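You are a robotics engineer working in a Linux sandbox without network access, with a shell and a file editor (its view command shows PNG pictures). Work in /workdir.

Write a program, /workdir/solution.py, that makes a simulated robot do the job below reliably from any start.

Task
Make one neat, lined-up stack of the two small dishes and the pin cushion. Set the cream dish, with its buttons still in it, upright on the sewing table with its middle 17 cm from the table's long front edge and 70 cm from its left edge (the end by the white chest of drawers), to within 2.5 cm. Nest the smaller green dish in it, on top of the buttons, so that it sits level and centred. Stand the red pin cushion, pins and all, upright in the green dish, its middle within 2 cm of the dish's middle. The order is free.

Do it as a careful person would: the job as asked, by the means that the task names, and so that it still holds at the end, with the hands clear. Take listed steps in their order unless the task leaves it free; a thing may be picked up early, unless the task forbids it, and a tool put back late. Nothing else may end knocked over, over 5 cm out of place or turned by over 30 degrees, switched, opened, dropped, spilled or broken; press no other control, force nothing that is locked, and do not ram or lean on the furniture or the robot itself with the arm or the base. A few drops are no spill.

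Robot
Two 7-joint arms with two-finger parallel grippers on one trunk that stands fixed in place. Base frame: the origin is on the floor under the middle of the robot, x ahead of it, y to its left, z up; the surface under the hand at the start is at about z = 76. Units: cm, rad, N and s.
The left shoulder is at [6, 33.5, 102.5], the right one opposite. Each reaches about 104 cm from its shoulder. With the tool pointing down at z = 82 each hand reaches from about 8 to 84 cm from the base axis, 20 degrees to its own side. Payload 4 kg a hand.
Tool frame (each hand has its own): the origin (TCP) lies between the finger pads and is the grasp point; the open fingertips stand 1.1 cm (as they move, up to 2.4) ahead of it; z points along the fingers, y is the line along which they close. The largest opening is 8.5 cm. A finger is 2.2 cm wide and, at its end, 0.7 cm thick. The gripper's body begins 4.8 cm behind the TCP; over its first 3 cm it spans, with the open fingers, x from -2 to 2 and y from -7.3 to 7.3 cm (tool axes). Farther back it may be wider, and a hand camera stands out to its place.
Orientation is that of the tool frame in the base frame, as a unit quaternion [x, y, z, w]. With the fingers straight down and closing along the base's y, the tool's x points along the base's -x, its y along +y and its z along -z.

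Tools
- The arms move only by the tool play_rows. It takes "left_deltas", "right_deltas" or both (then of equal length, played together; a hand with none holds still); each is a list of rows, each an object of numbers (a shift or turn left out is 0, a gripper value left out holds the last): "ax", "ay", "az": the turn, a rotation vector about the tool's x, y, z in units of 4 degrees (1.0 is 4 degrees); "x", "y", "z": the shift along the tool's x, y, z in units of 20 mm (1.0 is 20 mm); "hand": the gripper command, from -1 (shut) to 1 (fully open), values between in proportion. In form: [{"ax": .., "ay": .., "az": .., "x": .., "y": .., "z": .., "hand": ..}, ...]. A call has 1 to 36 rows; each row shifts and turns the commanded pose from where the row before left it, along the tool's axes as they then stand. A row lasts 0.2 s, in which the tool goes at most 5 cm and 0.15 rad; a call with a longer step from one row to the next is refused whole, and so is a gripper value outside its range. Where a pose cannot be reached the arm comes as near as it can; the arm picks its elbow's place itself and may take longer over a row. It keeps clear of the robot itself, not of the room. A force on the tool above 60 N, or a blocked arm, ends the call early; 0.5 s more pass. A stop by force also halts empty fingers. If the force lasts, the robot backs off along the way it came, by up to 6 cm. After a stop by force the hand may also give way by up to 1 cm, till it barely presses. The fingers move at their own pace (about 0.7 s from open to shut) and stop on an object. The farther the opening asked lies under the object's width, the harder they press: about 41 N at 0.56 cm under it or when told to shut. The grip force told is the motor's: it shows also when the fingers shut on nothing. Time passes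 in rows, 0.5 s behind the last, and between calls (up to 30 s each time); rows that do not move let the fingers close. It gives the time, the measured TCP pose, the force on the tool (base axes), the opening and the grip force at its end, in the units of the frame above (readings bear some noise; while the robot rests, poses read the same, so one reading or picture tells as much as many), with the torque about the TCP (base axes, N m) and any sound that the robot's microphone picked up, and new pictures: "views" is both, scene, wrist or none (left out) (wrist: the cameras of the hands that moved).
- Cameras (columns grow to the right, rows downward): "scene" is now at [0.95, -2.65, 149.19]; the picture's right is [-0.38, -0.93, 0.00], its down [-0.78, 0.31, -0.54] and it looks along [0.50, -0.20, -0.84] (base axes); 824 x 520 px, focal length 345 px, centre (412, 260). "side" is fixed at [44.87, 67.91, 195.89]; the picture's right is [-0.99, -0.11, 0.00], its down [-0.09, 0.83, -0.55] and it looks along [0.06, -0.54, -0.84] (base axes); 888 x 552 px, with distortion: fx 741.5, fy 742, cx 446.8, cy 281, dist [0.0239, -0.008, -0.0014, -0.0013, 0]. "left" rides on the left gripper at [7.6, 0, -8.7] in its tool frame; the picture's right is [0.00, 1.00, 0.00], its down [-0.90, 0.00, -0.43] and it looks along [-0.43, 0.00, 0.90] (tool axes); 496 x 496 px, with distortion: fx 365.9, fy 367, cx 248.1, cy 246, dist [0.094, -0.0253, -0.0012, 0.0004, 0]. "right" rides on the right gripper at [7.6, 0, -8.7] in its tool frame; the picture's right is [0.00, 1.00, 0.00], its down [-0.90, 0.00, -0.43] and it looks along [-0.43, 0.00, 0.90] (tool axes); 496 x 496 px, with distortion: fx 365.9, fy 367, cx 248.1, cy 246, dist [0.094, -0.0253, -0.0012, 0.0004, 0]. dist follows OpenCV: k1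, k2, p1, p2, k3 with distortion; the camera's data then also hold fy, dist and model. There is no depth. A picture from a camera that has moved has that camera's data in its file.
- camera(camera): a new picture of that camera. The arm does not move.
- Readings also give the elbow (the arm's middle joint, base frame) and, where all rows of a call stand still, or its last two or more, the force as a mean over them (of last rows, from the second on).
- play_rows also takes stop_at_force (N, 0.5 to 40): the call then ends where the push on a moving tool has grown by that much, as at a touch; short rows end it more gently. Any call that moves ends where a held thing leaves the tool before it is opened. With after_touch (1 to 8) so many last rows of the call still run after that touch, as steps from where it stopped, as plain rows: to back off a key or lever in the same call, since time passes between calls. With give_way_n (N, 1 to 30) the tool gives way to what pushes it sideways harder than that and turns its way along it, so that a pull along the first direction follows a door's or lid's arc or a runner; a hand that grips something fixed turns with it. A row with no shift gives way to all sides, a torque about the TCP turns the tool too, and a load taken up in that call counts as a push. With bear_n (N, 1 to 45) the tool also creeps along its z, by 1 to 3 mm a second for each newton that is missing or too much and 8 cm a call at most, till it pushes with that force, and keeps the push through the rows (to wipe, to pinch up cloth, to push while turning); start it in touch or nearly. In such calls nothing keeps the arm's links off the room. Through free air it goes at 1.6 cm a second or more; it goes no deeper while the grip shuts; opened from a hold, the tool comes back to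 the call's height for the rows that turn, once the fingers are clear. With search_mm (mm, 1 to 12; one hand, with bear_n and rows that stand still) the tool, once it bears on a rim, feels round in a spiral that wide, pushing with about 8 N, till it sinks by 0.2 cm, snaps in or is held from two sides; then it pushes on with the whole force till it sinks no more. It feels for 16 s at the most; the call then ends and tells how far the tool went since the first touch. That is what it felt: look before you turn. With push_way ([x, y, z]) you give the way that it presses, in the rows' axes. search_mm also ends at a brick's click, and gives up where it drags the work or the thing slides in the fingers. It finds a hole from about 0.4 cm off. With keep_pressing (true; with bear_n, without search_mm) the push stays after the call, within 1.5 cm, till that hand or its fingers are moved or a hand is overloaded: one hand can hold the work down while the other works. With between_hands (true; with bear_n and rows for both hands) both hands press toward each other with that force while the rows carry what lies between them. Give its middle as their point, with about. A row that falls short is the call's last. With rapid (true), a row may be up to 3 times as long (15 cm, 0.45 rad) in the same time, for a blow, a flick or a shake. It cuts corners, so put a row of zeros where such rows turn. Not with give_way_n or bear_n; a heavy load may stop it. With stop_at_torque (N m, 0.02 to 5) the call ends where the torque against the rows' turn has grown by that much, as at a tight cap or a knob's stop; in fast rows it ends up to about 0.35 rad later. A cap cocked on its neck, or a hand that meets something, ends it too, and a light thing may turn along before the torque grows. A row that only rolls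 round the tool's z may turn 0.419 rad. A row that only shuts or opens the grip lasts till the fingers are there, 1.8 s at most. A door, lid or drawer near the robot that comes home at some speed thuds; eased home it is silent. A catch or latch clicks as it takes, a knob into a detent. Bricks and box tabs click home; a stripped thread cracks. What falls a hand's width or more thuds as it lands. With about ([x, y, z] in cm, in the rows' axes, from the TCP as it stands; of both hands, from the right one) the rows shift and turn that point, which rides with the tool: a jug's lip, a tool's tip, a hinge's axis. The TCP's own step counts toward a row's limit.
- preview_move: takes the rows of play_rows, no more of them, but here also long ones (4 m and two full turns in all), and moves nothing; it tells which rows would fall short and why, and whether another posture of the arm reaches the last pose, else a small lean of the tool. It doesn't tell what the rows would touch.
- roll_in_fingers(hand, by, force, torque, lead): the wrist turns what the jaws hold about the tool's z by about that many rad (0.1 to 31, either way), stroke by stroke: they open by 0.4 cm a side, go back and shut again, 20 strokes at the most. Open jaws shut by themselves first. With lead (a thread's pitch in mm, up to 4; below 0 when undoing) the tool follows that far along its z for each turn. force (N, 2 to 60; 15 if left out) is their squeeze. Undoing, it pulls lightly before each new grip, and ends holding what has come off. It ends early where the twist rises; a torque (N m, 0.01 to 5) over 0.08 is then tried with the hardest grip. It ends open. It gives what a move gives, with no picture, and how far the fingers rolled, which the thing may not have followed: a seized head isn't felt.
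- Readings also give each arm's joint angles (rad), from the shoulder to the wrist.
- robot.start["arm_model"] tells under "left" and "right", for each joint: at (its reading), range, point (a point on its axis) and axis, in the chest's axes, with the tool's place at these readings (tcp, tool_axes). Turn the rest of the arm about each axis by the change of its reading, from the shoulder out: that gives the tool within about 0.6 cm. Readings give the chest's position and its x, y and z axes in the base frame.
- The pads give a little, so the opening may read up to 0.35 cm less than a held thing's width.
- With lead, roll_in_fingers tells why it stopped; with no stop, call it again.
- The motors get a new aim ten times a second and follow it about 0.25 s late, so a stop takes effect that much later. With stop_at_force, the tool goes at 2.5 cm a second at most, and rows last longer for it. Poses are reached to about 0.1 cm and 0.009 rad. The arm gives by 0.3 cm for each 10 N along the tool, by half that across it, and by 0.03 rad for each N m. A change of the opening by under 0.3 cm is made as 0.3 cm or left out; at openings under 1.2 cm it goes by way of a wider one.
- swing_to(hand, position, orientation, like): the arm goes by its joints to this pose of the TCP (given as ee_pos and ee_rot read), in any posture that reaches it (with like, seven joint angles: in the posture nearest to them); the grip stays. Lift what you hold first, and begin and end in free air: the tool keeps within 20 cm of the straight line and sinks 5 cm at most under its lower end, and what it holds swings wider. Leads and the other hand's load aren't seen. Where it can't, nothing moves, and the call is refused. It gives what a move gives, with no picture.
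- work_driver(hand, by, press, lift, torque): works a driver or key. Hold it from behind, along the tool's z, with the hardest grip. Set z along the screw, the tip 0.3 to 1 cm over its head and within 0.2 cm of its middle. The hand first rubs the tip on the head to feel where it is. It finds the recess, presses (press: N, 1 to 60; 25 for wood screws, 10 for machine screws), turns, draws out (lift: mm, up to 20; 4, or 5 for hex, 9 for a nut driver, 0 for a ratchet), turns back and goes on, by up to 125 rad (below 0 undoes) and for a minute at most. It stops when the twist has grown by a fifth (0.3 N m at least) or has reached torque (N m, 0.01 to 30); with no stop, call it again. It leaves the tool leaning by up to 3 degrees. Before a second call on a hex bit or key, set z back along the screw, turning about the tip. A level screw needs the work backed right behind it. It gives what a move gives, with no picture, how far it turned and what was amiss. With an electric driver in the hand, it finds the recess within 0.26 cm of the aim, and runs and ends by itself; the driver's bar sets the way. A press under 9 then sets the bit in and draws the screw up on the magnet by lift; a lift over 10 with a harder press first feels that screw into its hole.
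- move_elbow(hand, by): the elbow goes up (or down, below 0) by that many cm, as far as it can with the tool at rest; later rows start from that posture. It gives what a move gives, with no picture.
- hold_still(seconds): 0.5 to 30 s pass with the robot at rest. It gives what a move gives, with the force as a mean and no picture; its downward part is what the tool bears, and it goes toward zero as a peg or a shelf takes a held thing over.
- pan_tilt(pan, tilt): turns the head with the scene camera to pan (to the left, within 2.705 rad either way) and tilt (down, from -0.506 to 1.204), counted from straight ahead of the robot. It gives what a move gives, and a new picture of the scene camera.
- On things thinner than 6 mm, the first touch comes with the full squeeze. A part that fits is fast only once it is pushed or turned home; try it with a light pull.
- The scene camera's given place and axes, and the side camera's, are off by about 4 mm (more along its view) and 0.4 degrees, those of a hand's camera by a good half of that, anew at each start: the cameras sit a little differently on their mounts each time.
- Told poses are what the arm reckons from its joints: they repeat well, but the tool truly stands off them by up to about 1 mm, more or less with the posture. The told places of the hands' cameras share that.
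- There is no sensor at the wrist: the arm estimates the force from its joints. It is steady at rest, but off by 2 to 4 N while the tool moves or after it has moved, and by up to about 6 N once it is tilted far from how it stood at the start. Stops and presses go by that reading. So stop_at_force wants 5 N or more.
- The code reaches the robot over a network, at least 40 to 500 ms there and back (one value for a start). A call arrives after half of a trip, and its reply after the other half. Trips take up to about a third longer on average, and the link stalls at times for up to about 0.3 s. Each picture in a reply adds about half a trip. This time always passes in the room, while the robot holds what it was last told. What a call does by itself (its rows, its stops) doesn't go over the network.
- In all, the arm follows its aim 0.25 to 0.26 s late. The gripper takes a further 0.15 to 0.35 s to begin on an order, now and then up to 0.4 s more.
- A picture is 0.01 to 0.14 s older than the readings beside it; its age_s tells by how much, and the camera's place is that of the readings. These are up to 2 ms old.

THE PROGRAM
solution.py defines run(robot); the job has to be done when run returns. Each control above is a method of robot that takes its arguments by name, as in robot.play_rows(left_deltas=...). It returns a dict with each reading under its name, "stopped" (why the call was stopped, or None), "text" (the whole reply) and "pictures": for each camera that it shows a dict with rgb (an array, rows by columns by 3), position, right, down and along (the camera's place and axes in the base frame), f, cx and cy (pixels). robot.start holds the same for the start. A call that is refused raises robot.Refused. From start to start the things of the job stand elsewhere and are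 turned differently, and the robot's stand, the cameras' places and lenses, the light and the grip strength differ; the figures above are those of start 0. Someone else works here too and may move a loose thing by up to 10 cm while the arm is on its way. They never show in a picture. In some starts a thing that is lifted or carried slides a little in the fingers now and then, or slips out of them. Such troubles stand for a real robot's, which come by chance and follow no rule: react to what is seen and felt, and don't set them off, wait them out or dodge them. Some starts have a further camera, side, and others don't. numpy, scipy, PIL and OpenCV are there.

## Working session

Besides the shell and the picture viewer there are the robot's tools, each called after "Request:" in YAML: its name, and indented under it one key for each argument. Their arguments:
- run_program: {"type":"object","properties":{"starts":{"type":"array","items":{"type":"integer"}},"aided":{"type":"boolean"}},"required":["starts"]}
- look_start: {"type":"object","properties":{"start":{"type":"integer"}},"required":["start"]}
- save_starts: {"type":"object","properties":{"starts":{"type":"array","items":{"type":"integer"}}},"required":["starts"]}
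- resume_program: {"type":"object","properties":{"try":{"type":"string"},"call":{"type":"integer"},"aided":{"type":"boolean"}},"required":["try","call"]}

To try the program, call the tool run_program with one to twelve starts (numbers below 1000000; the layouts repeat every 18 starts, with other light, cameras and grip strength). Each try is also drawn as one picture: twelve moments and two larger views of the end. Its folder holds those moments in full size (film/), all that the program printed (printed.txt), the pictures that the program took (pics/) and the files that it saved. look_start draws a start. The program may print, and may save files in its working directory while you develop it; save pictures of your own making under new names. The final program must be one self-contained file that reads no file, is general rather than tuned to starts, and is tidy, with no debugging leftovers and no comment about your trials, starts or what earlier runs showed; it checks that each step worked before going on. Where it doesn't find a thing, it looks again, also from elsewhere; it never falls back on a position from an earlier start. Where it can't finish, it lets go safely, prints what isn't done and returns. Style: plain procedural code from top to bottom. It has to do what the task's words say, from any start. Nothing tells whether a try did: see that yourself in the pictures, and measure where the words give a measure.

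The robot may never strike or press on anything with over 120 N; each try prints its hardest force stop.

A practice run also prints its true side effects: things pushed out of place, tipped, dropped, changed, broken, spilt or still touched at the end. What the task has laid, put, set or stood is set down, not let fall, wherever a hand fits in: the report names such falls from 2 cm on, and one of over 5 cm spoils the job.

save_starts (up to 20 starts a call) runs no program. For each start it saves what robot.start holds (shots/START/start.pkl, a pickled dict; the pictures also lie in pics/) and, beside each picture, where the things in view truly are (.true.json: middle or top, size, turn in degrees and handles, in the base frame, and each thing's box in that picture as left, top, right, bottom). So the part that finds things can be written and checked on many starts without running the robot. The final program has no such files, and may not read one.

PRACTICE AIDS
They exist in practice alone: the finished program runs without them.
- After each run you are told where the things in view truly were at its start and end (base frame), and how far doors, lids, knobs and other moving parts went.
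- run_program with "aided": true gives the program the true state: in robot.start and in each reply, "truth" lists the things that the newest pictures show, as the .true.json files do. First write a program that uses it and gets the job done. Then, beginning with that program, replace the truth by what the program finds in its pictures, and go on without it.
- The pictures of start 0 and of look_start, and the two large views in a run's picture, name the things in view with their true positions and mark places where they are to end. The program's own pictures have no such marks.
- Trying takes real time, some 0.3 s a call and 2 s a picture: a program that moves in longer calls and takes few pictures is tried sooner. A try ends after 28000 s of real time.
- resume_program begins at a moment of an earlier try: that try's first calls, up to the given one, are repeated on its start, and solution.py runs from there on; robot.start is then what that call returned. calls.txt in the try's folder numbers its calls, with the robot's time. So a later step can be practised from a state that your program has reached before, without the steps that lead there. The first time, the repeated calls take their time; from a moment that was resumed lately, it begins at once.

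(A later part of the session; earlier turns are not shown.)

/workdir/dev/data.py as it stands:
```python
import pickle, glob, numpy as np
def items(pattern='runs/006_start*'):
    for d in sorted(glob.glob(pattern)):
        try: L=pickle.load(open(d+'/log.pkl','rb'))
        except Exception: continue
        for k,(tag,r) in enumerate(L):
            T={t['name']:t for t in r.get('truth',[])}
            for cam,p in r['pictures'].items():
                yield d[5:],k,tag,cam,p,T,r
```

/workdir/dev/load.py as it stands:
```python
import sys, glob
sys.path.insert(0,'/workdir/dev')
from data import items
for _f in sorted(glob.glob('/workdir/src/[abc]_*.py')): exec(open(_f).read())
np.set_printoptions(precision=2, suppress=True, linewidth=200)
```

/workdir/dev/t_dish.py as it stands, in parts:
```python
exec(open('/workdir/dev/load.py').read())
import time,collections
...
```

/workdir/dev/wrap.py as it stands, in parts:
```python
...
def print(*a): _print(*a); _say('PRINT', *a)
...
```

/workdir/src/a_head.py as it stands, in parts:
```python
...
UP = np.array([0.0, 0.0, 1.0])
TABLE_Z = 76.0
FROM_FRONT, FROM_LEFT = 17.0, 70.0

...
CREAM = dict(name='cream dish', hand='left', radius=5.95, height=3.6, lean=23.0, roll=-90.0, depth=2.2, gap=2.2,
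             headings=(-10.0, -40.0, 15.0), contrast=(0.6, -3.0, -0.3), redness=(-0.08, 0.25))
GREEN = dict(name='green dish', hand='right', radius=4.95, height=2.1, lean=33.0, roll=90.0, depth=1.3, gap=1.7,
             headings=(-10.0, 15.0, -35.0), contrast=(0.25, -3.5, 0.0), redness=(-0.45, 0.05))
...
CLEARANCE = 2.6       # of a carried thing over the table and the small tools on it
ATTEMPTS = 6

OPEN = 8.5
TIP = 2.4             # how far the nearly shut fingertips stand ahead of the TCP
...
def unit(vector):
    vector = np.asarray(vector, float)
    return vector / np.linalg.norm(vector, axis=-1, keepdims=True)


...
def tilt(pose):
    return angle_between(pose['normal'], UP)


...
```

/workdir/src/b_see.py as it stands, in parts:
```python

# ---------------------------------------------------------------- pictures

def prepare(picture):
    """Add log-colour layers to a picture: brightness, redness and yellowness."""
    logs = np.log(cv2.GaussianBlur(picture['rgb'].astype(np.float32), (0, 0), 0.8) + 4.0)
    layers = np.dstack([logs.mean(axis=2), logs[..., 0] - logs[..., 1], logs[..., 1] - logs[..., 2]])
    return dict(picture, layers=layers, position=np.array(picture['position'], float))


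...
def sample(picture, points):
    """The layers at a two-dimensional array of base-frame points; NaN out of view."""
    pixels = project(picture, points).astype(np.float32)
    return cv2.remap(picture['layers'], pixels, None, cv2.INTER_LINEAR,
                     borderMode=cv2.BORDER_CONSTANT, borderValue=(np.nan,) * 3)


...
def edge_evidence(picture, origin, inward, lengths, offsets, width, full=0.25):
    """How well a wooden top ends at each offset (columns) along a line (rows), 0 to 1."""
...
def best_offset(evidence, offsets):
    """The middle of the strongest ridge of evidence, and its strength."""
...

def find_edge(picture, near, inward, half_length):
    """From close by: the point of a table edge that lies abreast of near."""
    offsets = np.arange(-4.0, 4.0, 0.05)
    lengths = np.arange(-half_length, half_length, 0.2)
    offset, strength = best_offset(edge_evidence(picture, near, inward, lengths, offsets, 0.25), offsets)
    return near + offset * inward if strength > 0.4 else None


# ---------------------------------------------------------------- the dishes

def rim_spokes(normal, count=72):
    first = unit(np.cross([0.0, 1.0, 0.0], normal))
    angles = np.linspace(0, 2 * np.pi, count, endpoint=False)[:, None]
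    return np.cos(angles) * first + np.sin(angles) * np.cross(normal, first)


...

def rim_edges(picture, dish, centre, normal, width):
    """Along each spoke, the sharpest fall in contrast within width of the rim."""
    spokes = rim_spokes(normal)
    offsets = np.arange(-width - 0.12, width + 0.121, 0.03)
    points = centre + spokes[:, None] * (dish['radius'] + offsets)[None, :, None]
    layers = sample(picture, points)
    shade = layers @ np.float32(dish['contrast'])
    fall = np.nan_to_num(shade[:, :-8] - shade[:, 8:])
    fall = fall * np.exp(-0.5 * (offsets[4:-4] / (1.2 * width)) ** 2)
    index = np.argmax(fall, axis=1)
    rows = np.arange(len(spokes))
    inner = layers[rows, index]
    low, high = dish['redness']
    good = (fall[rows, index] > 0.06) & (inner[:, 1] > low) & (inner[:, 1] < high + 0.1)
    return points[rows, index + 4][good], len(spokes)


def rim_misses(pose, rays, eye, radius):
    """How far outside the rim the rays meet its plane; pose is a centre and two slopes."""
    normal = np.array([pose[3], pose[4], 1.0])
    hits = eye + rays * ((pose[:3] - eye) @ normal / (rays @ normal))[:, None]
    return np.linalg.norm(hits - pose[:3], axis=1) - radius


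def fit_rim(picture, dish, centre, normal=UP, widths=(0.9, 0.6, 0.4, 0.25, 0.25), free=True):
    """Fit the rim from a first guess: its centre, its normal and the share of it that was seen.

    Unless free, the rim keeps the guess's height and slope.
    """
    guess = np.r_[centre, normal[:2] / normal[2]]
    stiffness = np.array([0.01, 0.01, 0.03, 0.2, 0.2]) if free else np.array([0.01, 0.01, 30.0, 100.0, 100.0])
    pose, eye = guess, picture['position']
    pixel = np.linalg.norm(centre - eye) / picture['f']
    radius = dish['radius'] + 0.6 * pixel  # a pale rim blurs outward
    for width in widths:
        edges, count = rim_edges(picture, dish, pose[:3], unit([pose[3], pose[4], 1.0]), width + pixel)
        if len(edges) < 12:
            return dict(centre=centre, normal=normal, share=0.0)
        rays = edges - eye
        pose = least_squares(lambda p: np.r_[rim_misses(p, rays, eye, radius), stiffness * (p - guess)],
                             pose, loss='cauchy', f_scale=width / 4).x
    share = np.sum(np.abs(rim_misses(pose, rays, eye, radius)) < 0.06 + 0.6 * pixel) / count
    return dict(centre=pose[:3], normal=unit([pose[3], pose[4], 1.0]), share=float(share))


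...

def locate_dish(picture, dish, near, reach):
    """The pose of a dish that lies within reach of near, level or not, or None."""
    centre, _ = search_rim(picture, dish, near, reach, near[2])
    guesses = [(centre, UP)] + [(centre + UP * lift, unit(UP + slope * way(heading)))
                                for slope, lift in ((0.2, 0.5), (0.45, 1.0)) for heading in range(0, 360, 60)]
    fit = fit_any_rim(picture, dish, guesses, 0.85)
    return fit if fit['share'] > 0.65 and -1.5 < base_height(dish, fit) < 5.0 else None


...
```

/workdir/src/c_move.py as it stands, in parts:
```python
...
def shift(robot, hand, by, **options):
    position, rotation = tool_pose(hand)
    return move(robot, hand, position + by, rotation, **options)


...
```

```bash
cd /workdir && cut -c1-235 runs/007_start7/trace.txt | sed -e 's/set_cream_dish>//; s/nest_green_dish>//' | head -130
```

```text
1 3.4 park>swing l [27.98, 50.02, 108.01] F [1.8, 0.2, -1.5] gap 8.52 0.1 q [-0.7, -0.1, -0.1, 1.8, -0.0, 1.4, 2.2] 
2 5.8 park>swing r [27.92, -49.98, 108.02] F [0.3, -0.6, -1.0] gap 8.52 0.0 q [-0.6, -0.1, 0.0, 1.8, 0.0, 1.4, 2.2] 
4 pic#0 scene T:button dish [74.9, 26.1, 77.8] t0 T:pin dish [69.5, -7.8, 77.1] t0 T:pin cushion [81.4, -18.5, 78.3] t0
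      find_corner -> ([19.58 75.47 76.00], 0.50)
5 9.4 find_goal>look_down_at>move l [33.58, 61.76, 99.8] F [0.1, -1.5, 0.6] gap 8.52 0.2 q [-0.8, 0.3, 0.0, 1.7, -0.0, 1.2, 2.4] 
6 pic#1 left T:button dish [74.9, 26.1, 77.8] t0 T:pin dish [69.5, -7.8, 77.1] t0 T:pin cushion [81.4, -18.5, 78.3] t0
      find_edge -> [33.58 75.07 76.00]
7 13.3 find_goal>look_down_at>move l [32.03, 17.79, 99.79] F [0.7, -0.3, 0.9] gap 8.52 0.0 q [-0.0, 0.1, -0.6, 2.0, 0.0, 1.1, 1.0] 
8 pic#2 left T:button dish [74.9, 26.1, 77.8] t0 T:pin dish [69.5, -7.8, 77.1] t0 T:pin cushion [81.4, -18.5, 78.3] t0
      find_edge -> [19.01 22.46 76.00]
9 18.8 find_goal>park>swing l [28.05, 49.98, 107.99] F [0.3, -0.1, -0.9] gap 8.52 0.0 q [-0.6, -0.1, 0.0, 1.8, 0.0, 1.4, 2.2] 
      find_goal -> [36.16 5.09 76.00]
11 pic#3 scene T:button dish [74.9, 26.1, 77.8] t0 T:pin dish [69.5, -7.8, 77.1] t0 T:pin cushion [81.4, -18.5, 78.3] t0
      seek -> {centre=[73.92 27.00 79.60] normal=[-0.02 -0.00 1.00] share=0.99}
      choose_heading -> -10.00
12 23.9 take>close_in_on_dish>move l [60.0, 29.51, 98.06] F [-0.6, -0.2, -0.5] gap 8.52 0.1 q [-0.1, 0.4, -0.2, 1.7, 0.1, 0.6, 1.6] 
13 pic#4 left T:button dish [74.9, 26.1, 77.8] t0 T:pin dish [69.5, -7.8, 77.1] t0 T:pin cushion [81.4, -18.5, 78.3] t0
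      locate_dish -> {centre=[74.44 26.05 79.88] normal=[-0.01 0.00 1.00] share=1.00}
14 25.4 take>close_in_on_dish>move l [64.75, 27.76, 89.04] F [-1.4, -0.6, 0.8] gap 8.52 0.0 q [-0.0, 0.6, -0.2, 1.7, 0.1, 0.5, 1.6] 
15 pic#5 left T:button dish [74.9, 26.1, 77.8] t0 T:pin dish [69.5, -7.8, 77.1] t0 T:pin cushion [81.4, -18.5, 78.3] t0
      locate_dish -> {centre=[74.57 26.07 79.81] normal=[-0.00 0.00 1.00] share=1.00}
16 28.0 take>close_in_on_dish>move l [67.49, 27.2, 83.06] F [0.5, 1.1, -1.8] gap 2.25 0.1 q [-0.0, 0.7, -0.1, 1.6, 0.2, 0.4, 1.5] 
17 pic#6 left T:button dish [74.9, 26.1, 77.8] t0 T:pin dish [69.5, -7.8, 77.1] t0 T:pin cushion [81.4, -18.5, 78.3] t0
      locate_dish -> {centre=[74.62 26.08 79.86] normal=[0.00 -0.00 1.00] share=0.92}
18 30.4 take>close_in_on_dish>move l [68.72, 27.22, 79.75] F [-1.0, -1.1, 0.9] gap 2.25 0.0 q [-0.0, 0.8, -0.1, 1.6, 0.2, 0.3, 1.5] 
19 pic#7 left T:button dish [74.9, 26.1, 77.8] t0 T:pin dish [69.5, -7.8, 77.1] t0 T:pin cushion [81.4, -18.5, 78.3] t0
20 32.1 take>grip l [68.79, 27.19, 79.91] F [0.9, 0.2, 1.8] gap 0.63 41.1 q [-0.0, 0.8, -0.1, 1.6, 0.2, 0.3, 1.5] 
21 pic#8 left T:button dish [74.5, 26.1, 77.8] t0 T:pin dish [69.5, -7.8, 77.1] t0 T:pin cushion [81.4, -18.5, 78.3] t0
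      see_grasp -> {centre=[0.10 -5.11 2.28] normal=[0.01 -0.40 -0.92] share=0.51}
22 34.7 take>shift>move l [68.71, 27.19, 82.36] F [0.2, 0.4, -2.8] gap 0.63 41.1 q [-0.0, 0.8, -0.2, 1.6, 0.2, 0.4, 1.5] 
23 pic#9 left T:button dish [74.4, 26.1, 80.2] t1 T:pin dish [69.5, -7.8, 77.1] t0 T:pin cushion [81.4, -18.5, 78.3] t0
      see_grasp -> {centre=[0.08 -5.16 2.43] normal=[-0.01 -0.39 -0.92] share=0.54}
      choose_heading -> -85.00
24 36.8 carry>move l [63.59, 25.21, 82.42] F [0.3, 0.6, -1.4] gap 0.63 32.5 q [-0.1, 0.7, -0.3, 1.8, 0.2, 0.3, 1.7] 
25 pic#10 left T:button dish [69.1, 23.1, 80.1] t1 T:pin dish [69.5, -7.8, 77.1] t0 T:pin cushion [81.4, -18.5, 78.3] t0
      see_grasp -> {centre=[0.08 -5.14 2.61] normal=[-0.00 -0.40 -0.92] share=0.53}
26 38.9 carry>move l [58.55, 23.16, 82.47] F [-0.5, 0.0, -0.9] gap 0.63 41.6 q [-0.2, 0.7, -0.4, 1.9, 0.3, 0.2, 1.8] 
27 pic#11 left T:button dish [63.6, 20.0, 80.1] t1 T:pin dish [69.5, -7.8, 77.1] t0 T:pin cushion [81.4, -18.5, 78.3] t0
      see_grasp -> {centre=[0.07 -5.13 2.61] normal=[0.00 -0.41 -0.91] share=0.49}
28 41.1 carry>move l [53.71, 21.0, 82.43] F [0.5, 0.1, -0.8] gap 0.63 40.9 q [-0.3, 0.6, -0.5, 2.0, 0.3, 0.2, 1.9] 
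29 pic#12 left T:button dish [58.1, 17.0, 80.2] t0 T:pin dish [69.5, -7.8, 77.1] t0 T:pin cushion [81.4, -18.5, 78.3] t0
      see_grasp -> {centre=[0.08 -5.16 2.72] normal=[0.01 -0.40 -0.92] share=0.50}
30 43.2 carry>move l [49.08, 18.71, 82.68] F [1.2, 1.5, -0.6] gap 0.63 41.2 q [-0.3, 0.6, -0.6, 2.1, 0.3, 0.2, 2.0] 
31 pic#13 left T:button dish [52.6, 13.9, 80.3] t1 T:pin dish [69.5, -7.8, 77.1] t0 T:pin cushion [81.4, -18.5, 78.3] t0
      see_grasp -> {centre=[-0.01 -5.42 3.22] normal=[0.01 -0.37 -0.93] share=0.46}
32 44.7 carry>move l [48.79, 19.15, 83.13] F [-1.0, 0.6, -1.9] gap 0.63 40.5 q [-0.3, 0.6, -0.6, 2.1, 0.3, 0.3, 2.0] 
33 pic#14 left T:button dish [52.3, 14.4, 80.7] t2 T:pin dish [69.5, -7.8, 77.1] t0 T:pin cushion [81.4, -18.5, 78.3] t0
      see_grasp -> {centre=[0.02 -5.51 3.28] normal=[0.01 -0.36 -0.93] share=0.42}
34 46.7 carry>move l [44.26, 16.74, 83.31] F [0.6, 1.0, -1.2] gap 0.63 40.8 q [-0.3, 0.6, -0.7, 2.1, 0.4, 0.3, 2.1] 
35 pic#15 left T:button dish [46.8, 11.5, 80.7] t3 T:pin dish [69.5, -7.8, 77.1] t0 T:pin cushion [81.4, -18.5, 78.3] t0
      see_grasp -> {centre=[-0.04 -5.45 3.26] normal=[0.04 -0.39 -0.92] share=0.56}
36 48.4 carry>move l [39.94, 14.14, 83.08] F [1.5, 1.5, 0.4] gap 0.63 42.0 q [-0.4, 0.6, -0.8, 2.2, 0.4, 0.3, 2.2] 
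37 pic#16 left T:button dish [41.4, 8.4, 80.6] t2 T:pin dish [69.5, -7.8, 77.1] t0 T:pin cushion [81.4, -18.5, 78.3] t0
      see_grasp -> {centre=[-0.05 -5.64 3.49] normal=[0.03 -0.34 -0.94] share=0.44}
38 50.4 carry>move l [35.56, 11.53, 83.56] F [0.1, 2.1, -1.1] gap 0.63 42.0 q [-0.3, 0.6, -0.9, 2.2, 0.4, 0.4, 2.3] 
39 pic#17 left T:button dish [36.0, 5.7, 80.8] t5 T:pin dish [69.5, -7.8, 77.1] t0 T:pin cushion [81.4, -18.5, 78.3] t0
      see_grasp -> {centre=[0.04 -5.15 2.69] normal=[-0.00 -0.40 -0.92] share=0.58}
40 51.5 carry>move l [35.67, 10.89, 82.65] F [-0.5, 1.1, -0.3] gap 0.63 41.1 q [-0.3, 0.6, -0.8, 2.3, 0.4, 0.2, 2.3] 
41 pic#18 left T:button dish [36.2, 5.0, 80.3] t1 T:pin dish [69.5, -7.8, 77.1] t0 T:pin cushion [81.4, -18.5, 78.3] t0
      see_grasp -> {centre=[0.07 -5.10 2.63] normal=[0.00 -0.41 -0.91] share=0.60}
42 54.6 lower>shift>move l [35.7, 10.83, 80.16] F [-0.3, 0.4, 1.5] gap 0.63 41.2 q [-0.2, 0.7, -0.7, 2.3, 0.5, 0.1, 2.2] stopped in row 10 (left hand): the force on the tool changed by as much as was asked; the 
43 55.9 let_go>grip l [35.71, 10.78, 80.15] F [0.4, 0.4, 1.9] gap 1.8 0.0 q [-0.2, 0.7, -0.7, 2.3, 0.5, 0.1, 2.2] 
44 58.1 let_go>back_off>withdraw>shift>move l [35.62, 12.04, 82.83] F [-0.4, 0.7, -0.2] gap 1.8 0.0 q [-0.3, 0.6, -0.9, 2.3, 0.4, 0.2, 2.3] 
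45 59.7 let_go>back_off>withdraw>shift>move l [35.26, 15.13, 90.22] F [0.6, 0.9, 0.0] gap 8.49 0.0 q [-0.7, 0.5, -1.2, 2.2, 0.3, 0.5, 2.4] 
46 pic#19 left T:button dish [36.2, 4.9, 77.8] t0 T:pin dish [69.5, -7.8, 77.1] t0 T:pin cushion [81.4, -18.5, 78.3] t0
      locate_dish -> {centre=[36.02 5.19 79.83] normal=[-0.01 0.00 1.00] share=1.00}
47 61.2 park>move l [35.25, 15.22, 99.93] F [0.3, -0.3, 0.1] gap 8.49 0.0 q [-1.0, 0.4, -1.6, 2.0, 0.1, 0.9, 2.5] 
48 66.1 park>swing l [27.97, 50.02, 108.03] F [-0.2, 0.8, -0.2] gap 8.49 0.1 q [-0.7, -0.1, 0.0, 1.8, 0.0, 1.4, 2.2] 
PRINT The cream dish stands 0.2 cm from its place.
49 pic#20 scene T:button dish [36.2, 4.9, 77.8] t0 T:pin dish [69.5, -7.8, 77.1] t0 T:pin cushion [81.4, -18.5, 78.3] t0
      seek -> {centre=[68.47 -7.02 78.10] normal=[-0.00 0.00 1.00] share=0.97}
      choose_heading -> -10.00
50 70.8 take>close_in_on_dish>move r [52.41, -4.33, 95.88] F [0.7, -0.7, -0.6] gap 8.52 0.0 q [0.6, 0.5, -0.3, 1.7, 0.9, 0.8, -0.1] 
51 pic#21 right T:button dish [36.2, 4.9, 77.8] t0 T:pin dish [69.5, -7.8, 77.1] t0 T:pin cushion [81.4, -18.5, 78.3] t0
      locate_dish -> {centre=[69.25 -7.52 78.02] normal=[-0.03 0.00 1.00] share=1.00}
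52 73.0 take>close_in_on_dish>move r [58.37, -5.37, 87.41] F [-0.8, -2.1, -0.9] gap 8.52 0.1 q [0.6, 0.7, -0.2, 1.7, 1.1, 0.6, -0.2] 
53 pic#22 right T:button dish [36.2, 4.9, 77.8] t0 T:pin dish [69.5, -7.8, 77.1] t0 T:pin cushion [81.4, -18.5, 78.3] t0
      locate_dish -> {centre=[69.22 -7.49 78.07] normal=[-0.01 0.01 1.00] share=1.00}
54 74.8 take>close_in_on_dish>move r [62.03, -6.29, 81.95] F [-1.2, -1.4, -1.1] gap 1.68 0.0 q [0.6, 0.8, -0.1, 1.7, 1.1, 0.6, -0.2] 
55 pic#23 right T:button dish [36.2, 4.9, 77.8] t0 T:pin dish [69.5, -7.8, 77.1] t0 T:pin cushion [81.4, -18.5, 78.3] t0
      locate_dish -> {centre=[69.31 -7.53 78.03] normal=[-0.01 0.01 1.00] share=0.90}
56 77.0 take>close_in_on_dish>move r [63.98, -6.53, 79.08] F [-0.7, 0.1, -0.5] gap 1.68 0.1 q [0.6, 0.9, -0.1, 1.6, 1.2, 0.5, -0.2] 
57 pic#24 right T:button dish [36.2, 4.9, 77.8] t0 T:pin dish [69.5, -7.8, 77.1] t0 T:pin cushion [81.4, -18.5, 78.3] t0
58 78.6 take>grip r [63.97, -6.57, 79.1] F [-0.1, -1.0, 0.6] gap 0.6 41.4 q [0.6, 0.9, -0.1, 1.6, 1.2, 0.5, -0.2] 
59 pic#25 right T:button dish [36.2, 4.9, 77.8] t0 T:pin dish [69.4, -7.6, 77.2] t1 T:pin cushion [81.4, -18.5, 78.3] t0
      see_grasp -> {centre=[0.09 3.92 3.78] normal=[0.04 0.52 -0.85] share=0.85}
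60 80.6 take>shift>move r [63.96, -6.55, 81.69] F [-0.9, -1.1, -3.6] gap 0.6 40.8 q [0.5, 0.8, -0.1, 1.6, 1.1, 0.5, -0.2] 
61 pic#26 right T:button dish [36.2, 4.9, 77.8] t0 T:pin dish [69.4, -7.6, 79.8] t1 T:pin cushion [81.4, -18.5, 78.3] t0
      see_grasp -> {centre=[0.05 3.97 3.75] normal=[0.03 0.52 -0.86] share=0.88}
      choose_heading -> 85.00
62 82.8 bring_over_stack>carry>move r [58.8, -6.85, 81.72] F [0.6, -1.8, -2.5] gap 0.6 40.9 q [0.5, 0.7, -0.1, 1.9, 1.5, 0.2, -0.1] 
63 pic#27 right T:button dish [36.2, 4.9, 77.8] t0 T:pin dish [64.1, -5.5, 79.5] t3 T:pin cushion [81.4, -18.5, 78.3] t0
      see_grasp -> {centre=[0.13 3.94 3.98] normal=[0.00 0.52 -0.85] share=0.82}
64 84.7 bring_over_stack>carry>move r [54.51, -6.77, 82.08] F [0.0, -0.9, -1.6] gap 0.6 40.5 q [0.2, 0.7, -0.4, 2.0, 2.2, 0.1, -0.3] 
65 pic#28 right T:button dish [36.2, 4.9, 77.8] t0 T:pin dish [58.9, -3.5, 79.9] t1 T:pin cushion [81.4, -18.5, 78.3] t0
      see_grasp -> {centre=[0.09 4.06 3.86] normal=[-0.02 0.55 -0.84] share=0.72}
66 87.0 bring_over_stack>carry>move r [50.74, -6.3, 81.69] F [0.0, -0.7, -2.7] gap 0.6 40.1 q [-0.1, 0.7, -0.6, 2.1, 2.5, 0.0, -0.1] 
67 pic#29 right T:button dish [36.2, 4.9, 77.8] t0 T:pin dish [53.4, -1.6, 79.6] t1 T:pin cushion [81.4, -18.5, 78.3] t0
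      see_grasp -> {centre=[-0.15 4.45 4.66] normal=[0.03 0.52 -0.85] share=0.72}
68 88.6 bring_over_stack>carry>move r [50.27, -6.8, 82.34] F [-0.4, -1.0, -4.4] gap 0.6 41.0 q [-0.0, 0.7, -0.5, 2.0, 2.4, -0.1, -0.1] 
69 pic#30 right T:button dish [36.2, 4.9, 77.8] t0 T:pin dish [52.9, -2.0, 80.1] t2 T:pin cushion [81.4, -18.5, 78.3] t0
      see_grasp -> {centre=[0.02 4.04 3.96] normal=[-0.01 0.52 -0.85] share=0.76}
70 89.8 bring_over_stack>carry>move r [50.73, -6.21, 81.99] F [-0.2, -0.9, -1.5] gap 0.6 40.9 q [-0.0, 0.7, -0.5, 2.0, 2.4, -0.1, -0.1] 
71 pic#31 right T:button dish [36.2, 4.9, 77.8] t0 T:pin dish [53.4, -1.5, 79.7] t1 T:pin cushion [81.4, -18.5, 78.3] t0
      see_grasp -> {centre=[-0.09 4.36 4.52] normal=[0.02 0.53 -0.85] share=0.68}
Traceback (most recent call last):
  File "solution.py", line 830, in run
    try: _run(_Proxy(robot))
         ~~~~^^^^^^^^^^^^^^^
  File "solution.py", line 786, in run
    cream, green = nest_green_dish(robot, cream)
                   ~~~~~~~~~~~~~~~^^^^^^^^^^^^^^
  File "solution.py", line 742, in nest_green_dish
    grasp = bring_over_stack(robot, GREEN, grasp, cream['centre'])
  File "solution.py", line 721, in bring_over_stack
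    grasp = carry(robot, thing, grasp, stack + distance * unit(offset), CLEARANCE, heading)
  File "solution.py", line 655, in carry
    raise RuntimeError('the %s cannot be carried on' % thing['name'])
RuntimeError: the green dish cannot be carried on
```

```bash
cd /workdir && cat > dev/sp.py <<'EOF'
"""sp.py OUT cols width run pic# ... : montage with true rims drawn (if truth)"""
exec(open('/workdir/dev/load.py').read())
import pickle
out,cols,w=sys.argv[1],int(sys.argv[2]),int(sys.argv[3]); ims=[]
for a in sys.argv[4:]:
    if not a.isdigit(): L=pickle.load(open('/workdir/runs/'+a+'/log.pkl','rb'))[1:]; continue
    tag,r=L[int(a)]; p=list(r['pictures'].values())[0]
    im=(255*(p['rgb'][:,:,::-1]/255.)**.75).astype(np.uint8)
    im=cv2.resize(im,None,fx=w/im.shape[1],fy=w/im.shape[1],interpolation=cv2.INTER_AREA)
    cv2.putText(im,'#'+a+' '+tag[-45:],(4,13),0,0.4,(0,255,255),1); ims.append(im)
h=max(i.shape[0] for i in ims); M=np.zeros(((len(ims)+cols-1)//cols*h,cols*w,3),np.uint8)
for k,im in enumerate(ims): M[k//cols*h:k//cols*h+im.shape[0],k%cols*w:k%cols*w+w]=im
cv2.imwrite(out,M)
EOF
python dev/sp.py v/a.png 4 440 007_start7 1 2 8 13 16 26 29 31
```

```text
(no output)
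```

View /workdir/v/a.png

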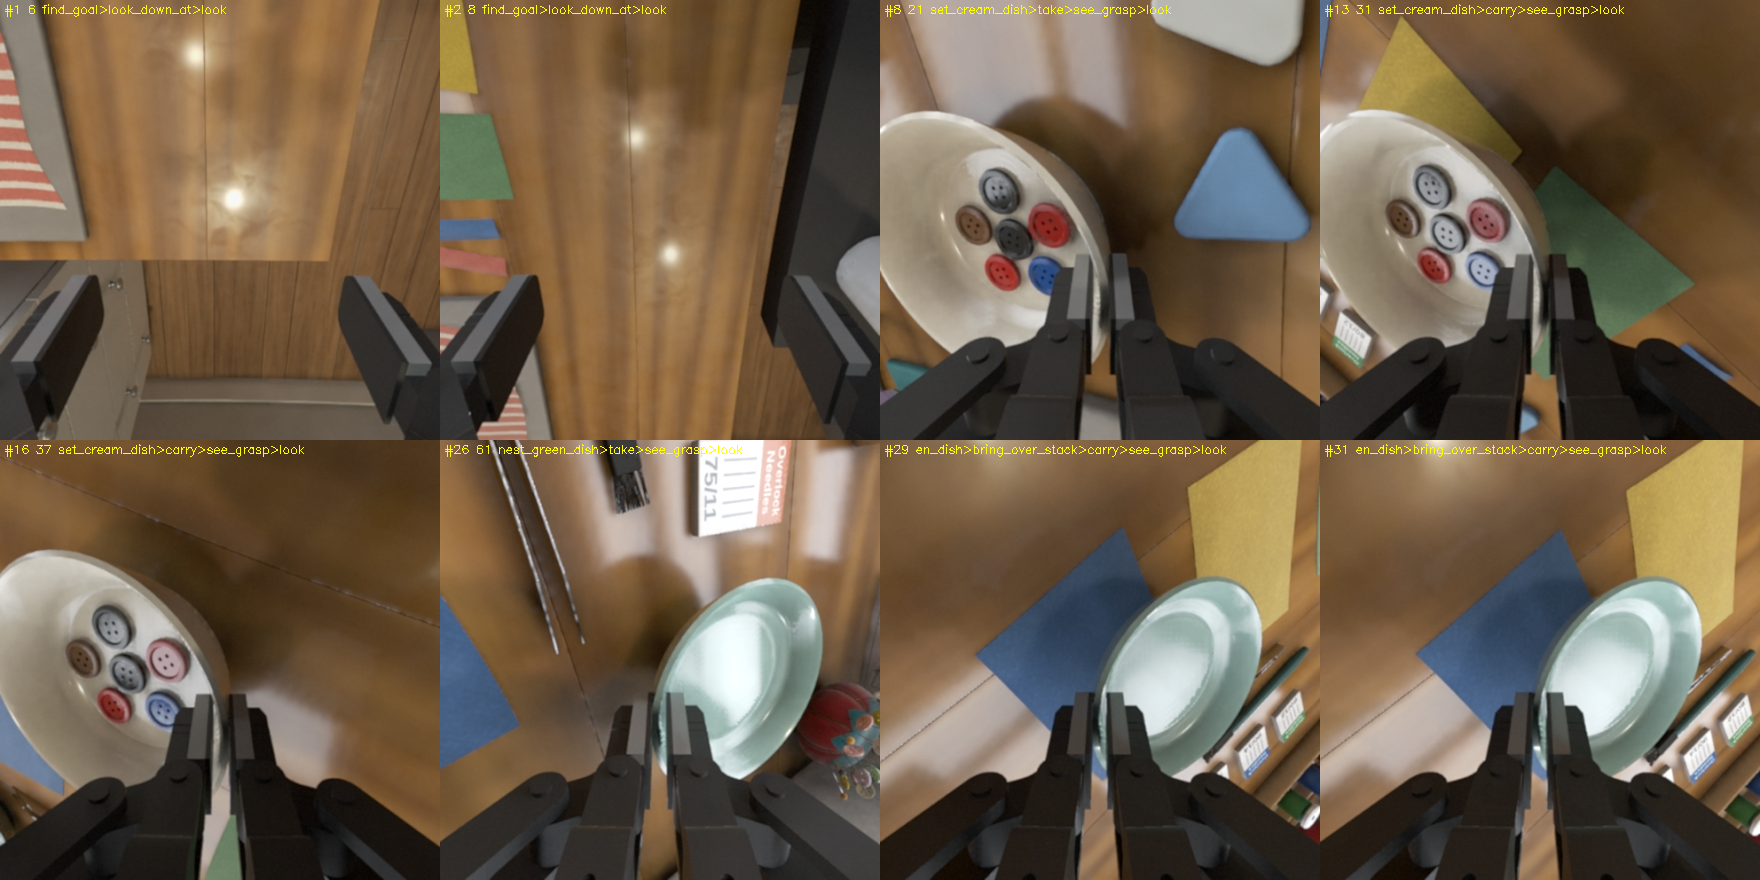

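```bash
cd /workdir && python - <<'EOF'
s=open('src/b_see.py').read()
i=s.index("def find_edge("); j=s.index("# ---------------------------------------------------------------- the dishes")
s=s[:i]+'''def find_edge(pictures, near, inward):
    """From close by: the point of a table edge that lies abreast of near.

    Only edges at the table's height agree between the pictures; those on the floor shift.
    """
    offsets, lengths = np.arange(-4.0, 4.0, 0.05), np.arange(-10.0, 10.0, 0.2)
    evidence = np.min([edge_evidence(picture, near, inward, lengths, offsets, 0.3) for picture in pictures], axis=0)
    offset, strength = best_offset(evidence, offsets)
    return near + offset * inward if strength > 0.35 else None


'''+s[j:]
i=s.index("def rim_edges("); j=s.index("def rim_misses(")
s=s[:i]+'''def rim_edges(picture, dish, centre, normal, width):
    """On each spoke, the point within width of the rim where it turns darker or redder most sharply."""
    spokes = rim_spokes(normal)
    offsets = np.arange(-width - 0.12, width + 0.121, 0.03)
    points = centre + spokes[:, None] * (dish['radius'] + offsets)[None, :, None]
    layers = sample(picture, points)
    fall = np.maximum(np.nan_to_num((layers[:, :-8] - layers[:, 8:]) * dish['contrast']), 0.0).sum(axis=2)
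    low, high = dish['redness']
    fall *= (layers[:, :-8, 1] > low) & (layers[:, :-8, 1] < high + 0.1)
    fall *= np.exp(-0.5 * (offsets[4:-4] / (1.2 * width)) ** 2)
    index = np.argmax(fall, axis=1)
    return points[np.arange(SPOKES), index + 4][fall.max(axis=1) > 0.06]


'''+s[j:]
i=s.index("def fit_rim("); j=s.index("def locate_dish(")
s=s[:i]+'''def fit_rim(picture, dish, centre, normal, shifts=None, widths=(0.9, 0.6, 0.4, 0.25, 0.25)):
    """Fit the rim from a first guess. Give its pose and the share of it that was seen.

    With shifts, it keeps its slope and moves only along these directions.
    """
    freedom = np.diag([1.0, 1.0, 1.0, 0.15, 0.15]) if shifts is None else np.pad(shifts, ((0, 0), (0, 2)))
    guess, change, eye = np.r_[centre, normal[:2] / normal[2]], np.zeros(len(freedom)), picture['position']
    pixel = np.linalg.norm(centre - eye) / picture['f']
    radius = dish['radius'] + 0.6 * pixel  # a pale rim blurs outward
    for width in widths:
        rays = rim_edges(picture, dish, centre, normal, width + pixel) - eye
        if len(rays) < 12:
            return dict(centre=centre, normal=normal, share=0.0)
        change = least_squares(lambda c: np.r_[rim_misses(guess + c @ freedom, rays, eye, radius), 0.02 * c],
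                               change, loss='cauchy', f_scale=width / 4).x
        fitted = guess + change @ freedom
        centre, normal = fitted[:3], unit([fitted[3], fitted[4], 1.0])
    on_rim = np.abs(rim_misses(fitted, rays, eye, radius)) < 0.06 + 0.6 * pixel
    return dict(centre=centre, normal=normal, share=float(on_rim.sum() / SPOKES))


def fit_any_rim(picture, dish, guesses, enough):
    """Fit freely from one guess after another till enough of the rim is seen; give the best fit."""
    best = dict(share=0.0)
    for centre, normal in guesses:
        start = fit_rim(picture, dish, centre, normal, LEVEL, widths=(0.9, 0.5))
        for fit in (fit_rim(picture, dish, start['centre'], normal, widths=(0.5, 0.35, 0.25, 0.25)),
                    fit_rim(picture, dish, centre, normal)):
            if fit['share'] > best['share'] + 0.03 and tilt(fit) < 40.0:
                best = fit
        if best['share'] >= enough:
            break
    return best


'''+s[j:]
s=s.replace("def rim_spokes(normal, count=72):","def rim_spokes(normal):").replace("2 * np.pi, count, endpoint","2 * np.pi, SPOKES, endpoint")
open('src/b_see.py','w').write(s)
s=open('src/a_head.py').read()
s=s.replace("TABLE_Z = 76.0\n","LEVEL = np.eye(3)[:2]\nTABLE_Z = 76.0\n").replace("ATTEMPTS = 6\n","ATTEMPTS = 6\nSPOKES = 72           # points at which a rim is measured\n")
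open('src/a_head.py','w').write(s)
EOF
cat > dev/t_hand.py <<'EOF'
exec(open('/workdir/dev/load.py').read())
import collections
out=collections.defaultdict(list)
def tool(p):
    z=np.array([-.4295,0,.9031]); d=np.array([-.9031,0,-.4295])
    return np.column_stack([p['right'],p['down'],p['along']])@np.array([[0,1,0],d,z])
for run,k,tag,cam,p,T,r in items('runs/00[67]_start*'):
    if 'cream held' in tag or ('cream' in tag and 'see_grasp' in tag): dish,name,dz=CREAM,'button dish',1.8
    elif 'green held' in tag or ('green' in tag and 'see_grasp' in tag): dish,name,dz=GREEN,'pin dish',1.05
    else: continue
    P=prepare(p); c=np.array(T[name]['centre'])+UP*dz; R=tool(p); z=R[:,2]
    res=[]
    for s in (0,-0.8):
        f=fit_rim(P,dish,c+s*z,UP,np.eye(3)); res+=[(f['centre']-c)@z,f['share']]
    f=fit_rim(P,dish,c,UP); res+=[(f['centre']-c)@z,f['share'],tilt(f),T[name]['tilt']]
    out[run,dish['name']].append(res)
for k,v in out.items():
    v=np.array(v); print(k); print('  dz',v[:,0],'sh',v[:,1]); print('  dz',v[:,2],'sh',v[:,3]); print('  fr',v[:,4],'sh',v[:,5],'tilt err',(v[:,6]-v[:,7]).round(0))
EOF
python dev/t_hand.py; sed -i 's/g=fit_rim(P,dish,m,free=False); f=fit_rim(P,dish,g\[.centre.\],widths/g=fit_rim(P,dish,m,UP,LEVEL); f=fit_rim(P,dish,g["centre"],UP,widths/' dev/t_dish.py; python dev/t_dish.py
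```

```text
('006_start1', 'cream dish')
  dz [-0.14 -0.06 -0.1 ] sh [0.72 0.53 0.53]
  dz [-0.14 -0.07 -1.01] sh [0.75 0.51 0.33]
  fr [-0.23  0.34  0.53] sh [0.81 0.75 0.71] tilt err [-1. -0.  1.]
('006_start1', 'green dish')
  dz [-0.29 -0.11 -0.22  0.  ] sh [0.51 0.75 0.64 0.6 ]
  dz [-0.3  -0.12 -0.3  -0.01] sh [0.5  0.75 0.61 0.62]
  fr [0.1  0.1  0.54 0.1 ] sh [0.83 0.75 0.76 0.72] tilt err [1. 0. 2. 0.]
('006_start2', 'cream dish')
  dz [0.28 0.31 0.22] sh [0.58 0.61 0.65]
  dz [-1.09 -0.27 -0.37] sh [0.31 0.38 0.29]
  fr [0.11 0.28 0.17] sh [0.61 0.65 0.62] tilt err [-1. -0. -0.]
('006_start2', 'green dish')
  dz [-0.38 -0.4  -0.52 -0.16] sh [0.68 0.64 0.67 0.79]
  dz [-0.38 -0.39 -0.5  -0.15] sh [0.65 0.64 0.65 0.79]
  fr [ 0.06 -0.06 -0.43  0.1 ] sh [0.85 0.72 0.68 0.79] tilt err [ 1. -1. -0.  0.]
('006_start3', 'cream dish')
  dz [ 0.17 -0.18  0.18  0.25  0.21] sh [0.46 0.57 0.62 0.58 0.61]
  dz [-0.3  -0.27 -0.73 -0.9   0.01] sh [0.44 0.51 0.33 0.29 0.53]
  fr [-0.07  0.26  0.01  0.02 -0.13] sh [0.61 0.56 0.68 0.61 0.6 ] tilt err [0. 1. 0. 0. 1.]
('006_start3', 'green dish')
  dz [-0.28 -0.52  0.32  0.1   0.63  0.33] sh [0.58 0.6  0.54 0.49 0.6  0.74]
  dz [-0.28 -0.69  0.32 -1.58 -1.81  0.32] sh [0.65 0.56 0.5  0.25 0.22 0.72]
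  fr [ 0.05  0.33  0.06  0.18  0.67 -0.01] sh [0.86 0.68 0.85 0.79 0.75 0.79] tilt err [ 1.  2. -1. -0. -1.  1.]
('006_start4', 'cream dish')
  dz [0.42 0.37 0.35] sh [0.62 0.62 0.68]
  dz [-0.7  -0.68 -0.66] sh [0.32 0.36 0.32]
  fr [0.27 0.29 0.21] sh [0.6  0.62 0.71] tilt err [-1. -0.  1.]
('006_start4', 'green dish')
  dz [-0.62 -0.38 -0.77 -0.31] sh [0.62 0.64 0.64 0.64]
  dz [-0.63 -0.92 -0.76 -0.3 ] sh [0.64 0.57 0.62 0.62]
  fr [-0.22  0.05 -0.92 -0.21] sh [0.82 0.76 0.71 0.81] tilt err [ 1.  1. -0.  1.]
('006_start6', 'cream dish')
  dz [-0.06 -0.08 -0.01] sh [0.6  0.56 0.61]
  dz [-0.9  -0.1  -0.01] sh [0.35 0.56 0.57]
  fr [-0.17 -0.18 -0.19] sh [0.6  0.64 0.64] tilt err [0. 0. 0.]
('006_start6', 'green dish')
  dz [-0.33 -0.39 -0.53 -0.19] sh [0.61 0.74 0.67 0.79]
  dz [-0.34 -0.4  -0.55 -0.2 ] sh [0.62 0.74 0.67 0.78]
  fr [-0.02  0.04  0.25 -0.11] sh [0.83 0.79 0.81 0.75] tilt err [1. 1. 2. 0.]
('006_start7', 'cream dish')
  dz [-0.1  -0.13 -0.05] sh [0.61 0.51 0.56]
  dz [-0.1  -0.11 -0.06] sh [0.58 0.49 0.6 ]
  fr [-0.2  -0.08  0.51] sh [0.56 0.58 0.57] tilt err [-1. -0.  1.]
('006_start7', 'green dish')
  dz [-0.26  0.62 -0.35 -0.68 -0.7  -0.12] sh [0.68 0.49 0.38 0.5  0.51 0.51]
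  dz [-0.25 -1.48 -0.94 -0.71 -0.94 -0.15] sh [0.69 0.38 0.47 0.5  0.6  0.47]
  fr [-0.01  1.21 -0.06 -0.44 -0.08  0.04] sh [0.76 0.78 0.83 0.69 0.65 0.72] tilt err [ 0. -2. -0. -0.  0.  1.]
('007_start7', 'cream dish')
  dz [-0.38 -0.09 -0.19 -0.2  -0.3   0.02  0.33  0.55  0.2   0.59 -0.17] sh [0.54 0.54 0.53 0.5  0.47 0.44 0.38 0.5  0.47 0.51 0.57]
  dz [-0.38 -0.92 -0.2  -0.2  -0.31 -0.12 -0.71 -0.56 -1.05 -1.   -1.14] sh [0.54 0.36 0.58 0.49 0.5  0.46 0.36 0.38 0.43 0.28 0.4 ]
  fr [-0.34 -0.15 -0.17 -0.29 -0.16  0.66  0.41  0.06 -0.23 -0.26 -0.23] sh [0.51 0.53 0.56 0.51 0.49 0.46 0.47 0.54 0.62 0.67 0.6 ] tilt err [ 0. -1. -1.  0.  1.  2.  1. -0.  0. -0.  0.]
('007_start7', 'green dish')
  dz [-0.49 -0.44  0.34  0.43 -0.24  0.81 -0.  ] sh [0.71 0.61 0.65 0.6  0.65 0.72 0.54]
  dz [-0.49 -0.45  0.35 -0.45 -0.27 -0.72  0.03] sh [0.69 0.64 0.64 0.46 0.58 0.33 0.58]
  fr [ 0.04  0.04  0.14  0.02 -0.41  0.1  -0.31] sh [0.86 0.88 0.85 0.78 0.62 0.75 0.61] tilt err [ 1.  1. -1.  1. -1.  0.  1.]
cols: score | free dx dy dz (mean,sd) tilterr max, share min | fixed dx dy (mean,sd) share min
but scene things 6 sc 0.72 | [-0.61  0.07  0.57] [1.15 0.58 0.42] 1.5 0.97 | [0.01 0.23] [0.85 0.6 ] 0.96
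pin scene things 6 sc 0.87 | [ 0.94 -0.13 -1.22] [0.89 0.52 0.86] 4.2 0.99 | [-0.21  0.13] [0.84 0.56] 0.86
but  dish back20 7 sc 0.76 | [-0.17 -0.18  0.07] [0.14 0.19 0.17] 1.2 1.0 | [-0.07 -0.17] [0.08 0.18] 0.74
but  dish back10 7 sc 0.73 | [-0.16 -0.15  0.05] [0.13 0.18 0.18] 0.8 0.94 | [-0.09 -0.15] [0.07 0.17] 0.61
but n dish back3 7 sc 0.63 | [-0.11 -0.13  0.03] [0.11 0.17 0.17] 0.7 0.89 | [-0.07 -0.14] [0.12 0.17] 0.47
but tton dish at 7 sc 0.31 | [-0.12 -0.14  0.03] [0.11 0.17 0.18] 1.2 0.58 | [-0.12 -0.15] [0.08 0.17] 0.4
but cream left 7 sc 0.54 | [-0.17 -0.11  0.02] [0.16 0.2  0.17] 1.6 0.99 | [-0.15 -0.12] [0.09 0.2 ] 0.57
but cream check 5 sc 0.55 | [-0.09 -0.12  0.06] [0.14 0.15 0.09] 0.7 0.79 | [-0.02 -0.1 ] [0.22 0.17] 0.75
    BAD ('button dish', 'cream check') [4.] score [0.31] share [0.33] [0.18]
pin  dish back20 8 sc 0.66 | [-0.3   0.06 -0.03] [0.2  0.17 0.12] 1.8 0.88 | [-0.26  0.06] [0.3  0.19] 0.49
pin  dish back10 8 sc 0.61 | [-0.24  0.02 -0.06] [0.19 0.17 0.12] 1.5 0.96 | [-0.26  0.09] [0.32 0.28] 0.46
pin n dish back3 8 sc 0.47 | [-0.18  0.01 -0.08] [0.18 0.18 0.15] 1.3 0.86 | [-0.25  0.02] [0.3  0.17] 0.35
pin pin dish at 8 sc 0.44 | [-0.16 -0.01 -0.08] [0.19 0.19 0.13] 1.3 0.83 | [-0.22  0.03] [0.31 0.18] 0.42
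but green left 6 sc 0.49 | [-0.11 -0.12  0.03] [0.14 0.16 0.11] 0.8 0.94 | [-0.07 -0.11] [0.18 0.16] 0.6
    BAD ('button dish', 'green left') [3. 7.] score [0.11 0.16] share [0.24 0.31] [0.15 0.19]
pin green left 8 sc 0.68 | [-0.1  -0.08 -0.18] [0.15 0.15 0.12] 1.2 0.94 | [-0.28 -0.07] [0.27 0.21] 0.43
pin scene nested 6 sc 0.7 | [-1.07  0.21  1.35] [1.45 0.5  2.73] 17.4 0.68 | [-0.4   0.34] [0.7  0.57] 0.5
but on left high 6 sc 0.44 | [-0.04 -0.2   0.15] [0.21 0.13 0.15] 1.4 0.81 | [-0.04 -0.14] [0.21 0.17] 0.67
pin on left high 6 sc 0.51 | [ 0.18 -1.1   1.3 ] [0.19 1.1  1.53] 13.7 0.49 | [ 0.17 -0.52] [0.3  0.43] 0.33
but scene end 4 sc 0.49 | [-0.15  0.34  0.61] [0.62 0.13 0.35] 2.7 0.92 | [0.1  0.35] [0.67 0.15] 0.85
    BAD ('button dish', 'scene end') [2. 3.] score [0.41 0.39] share [0.36 0.33] [0.35 0.29]
```

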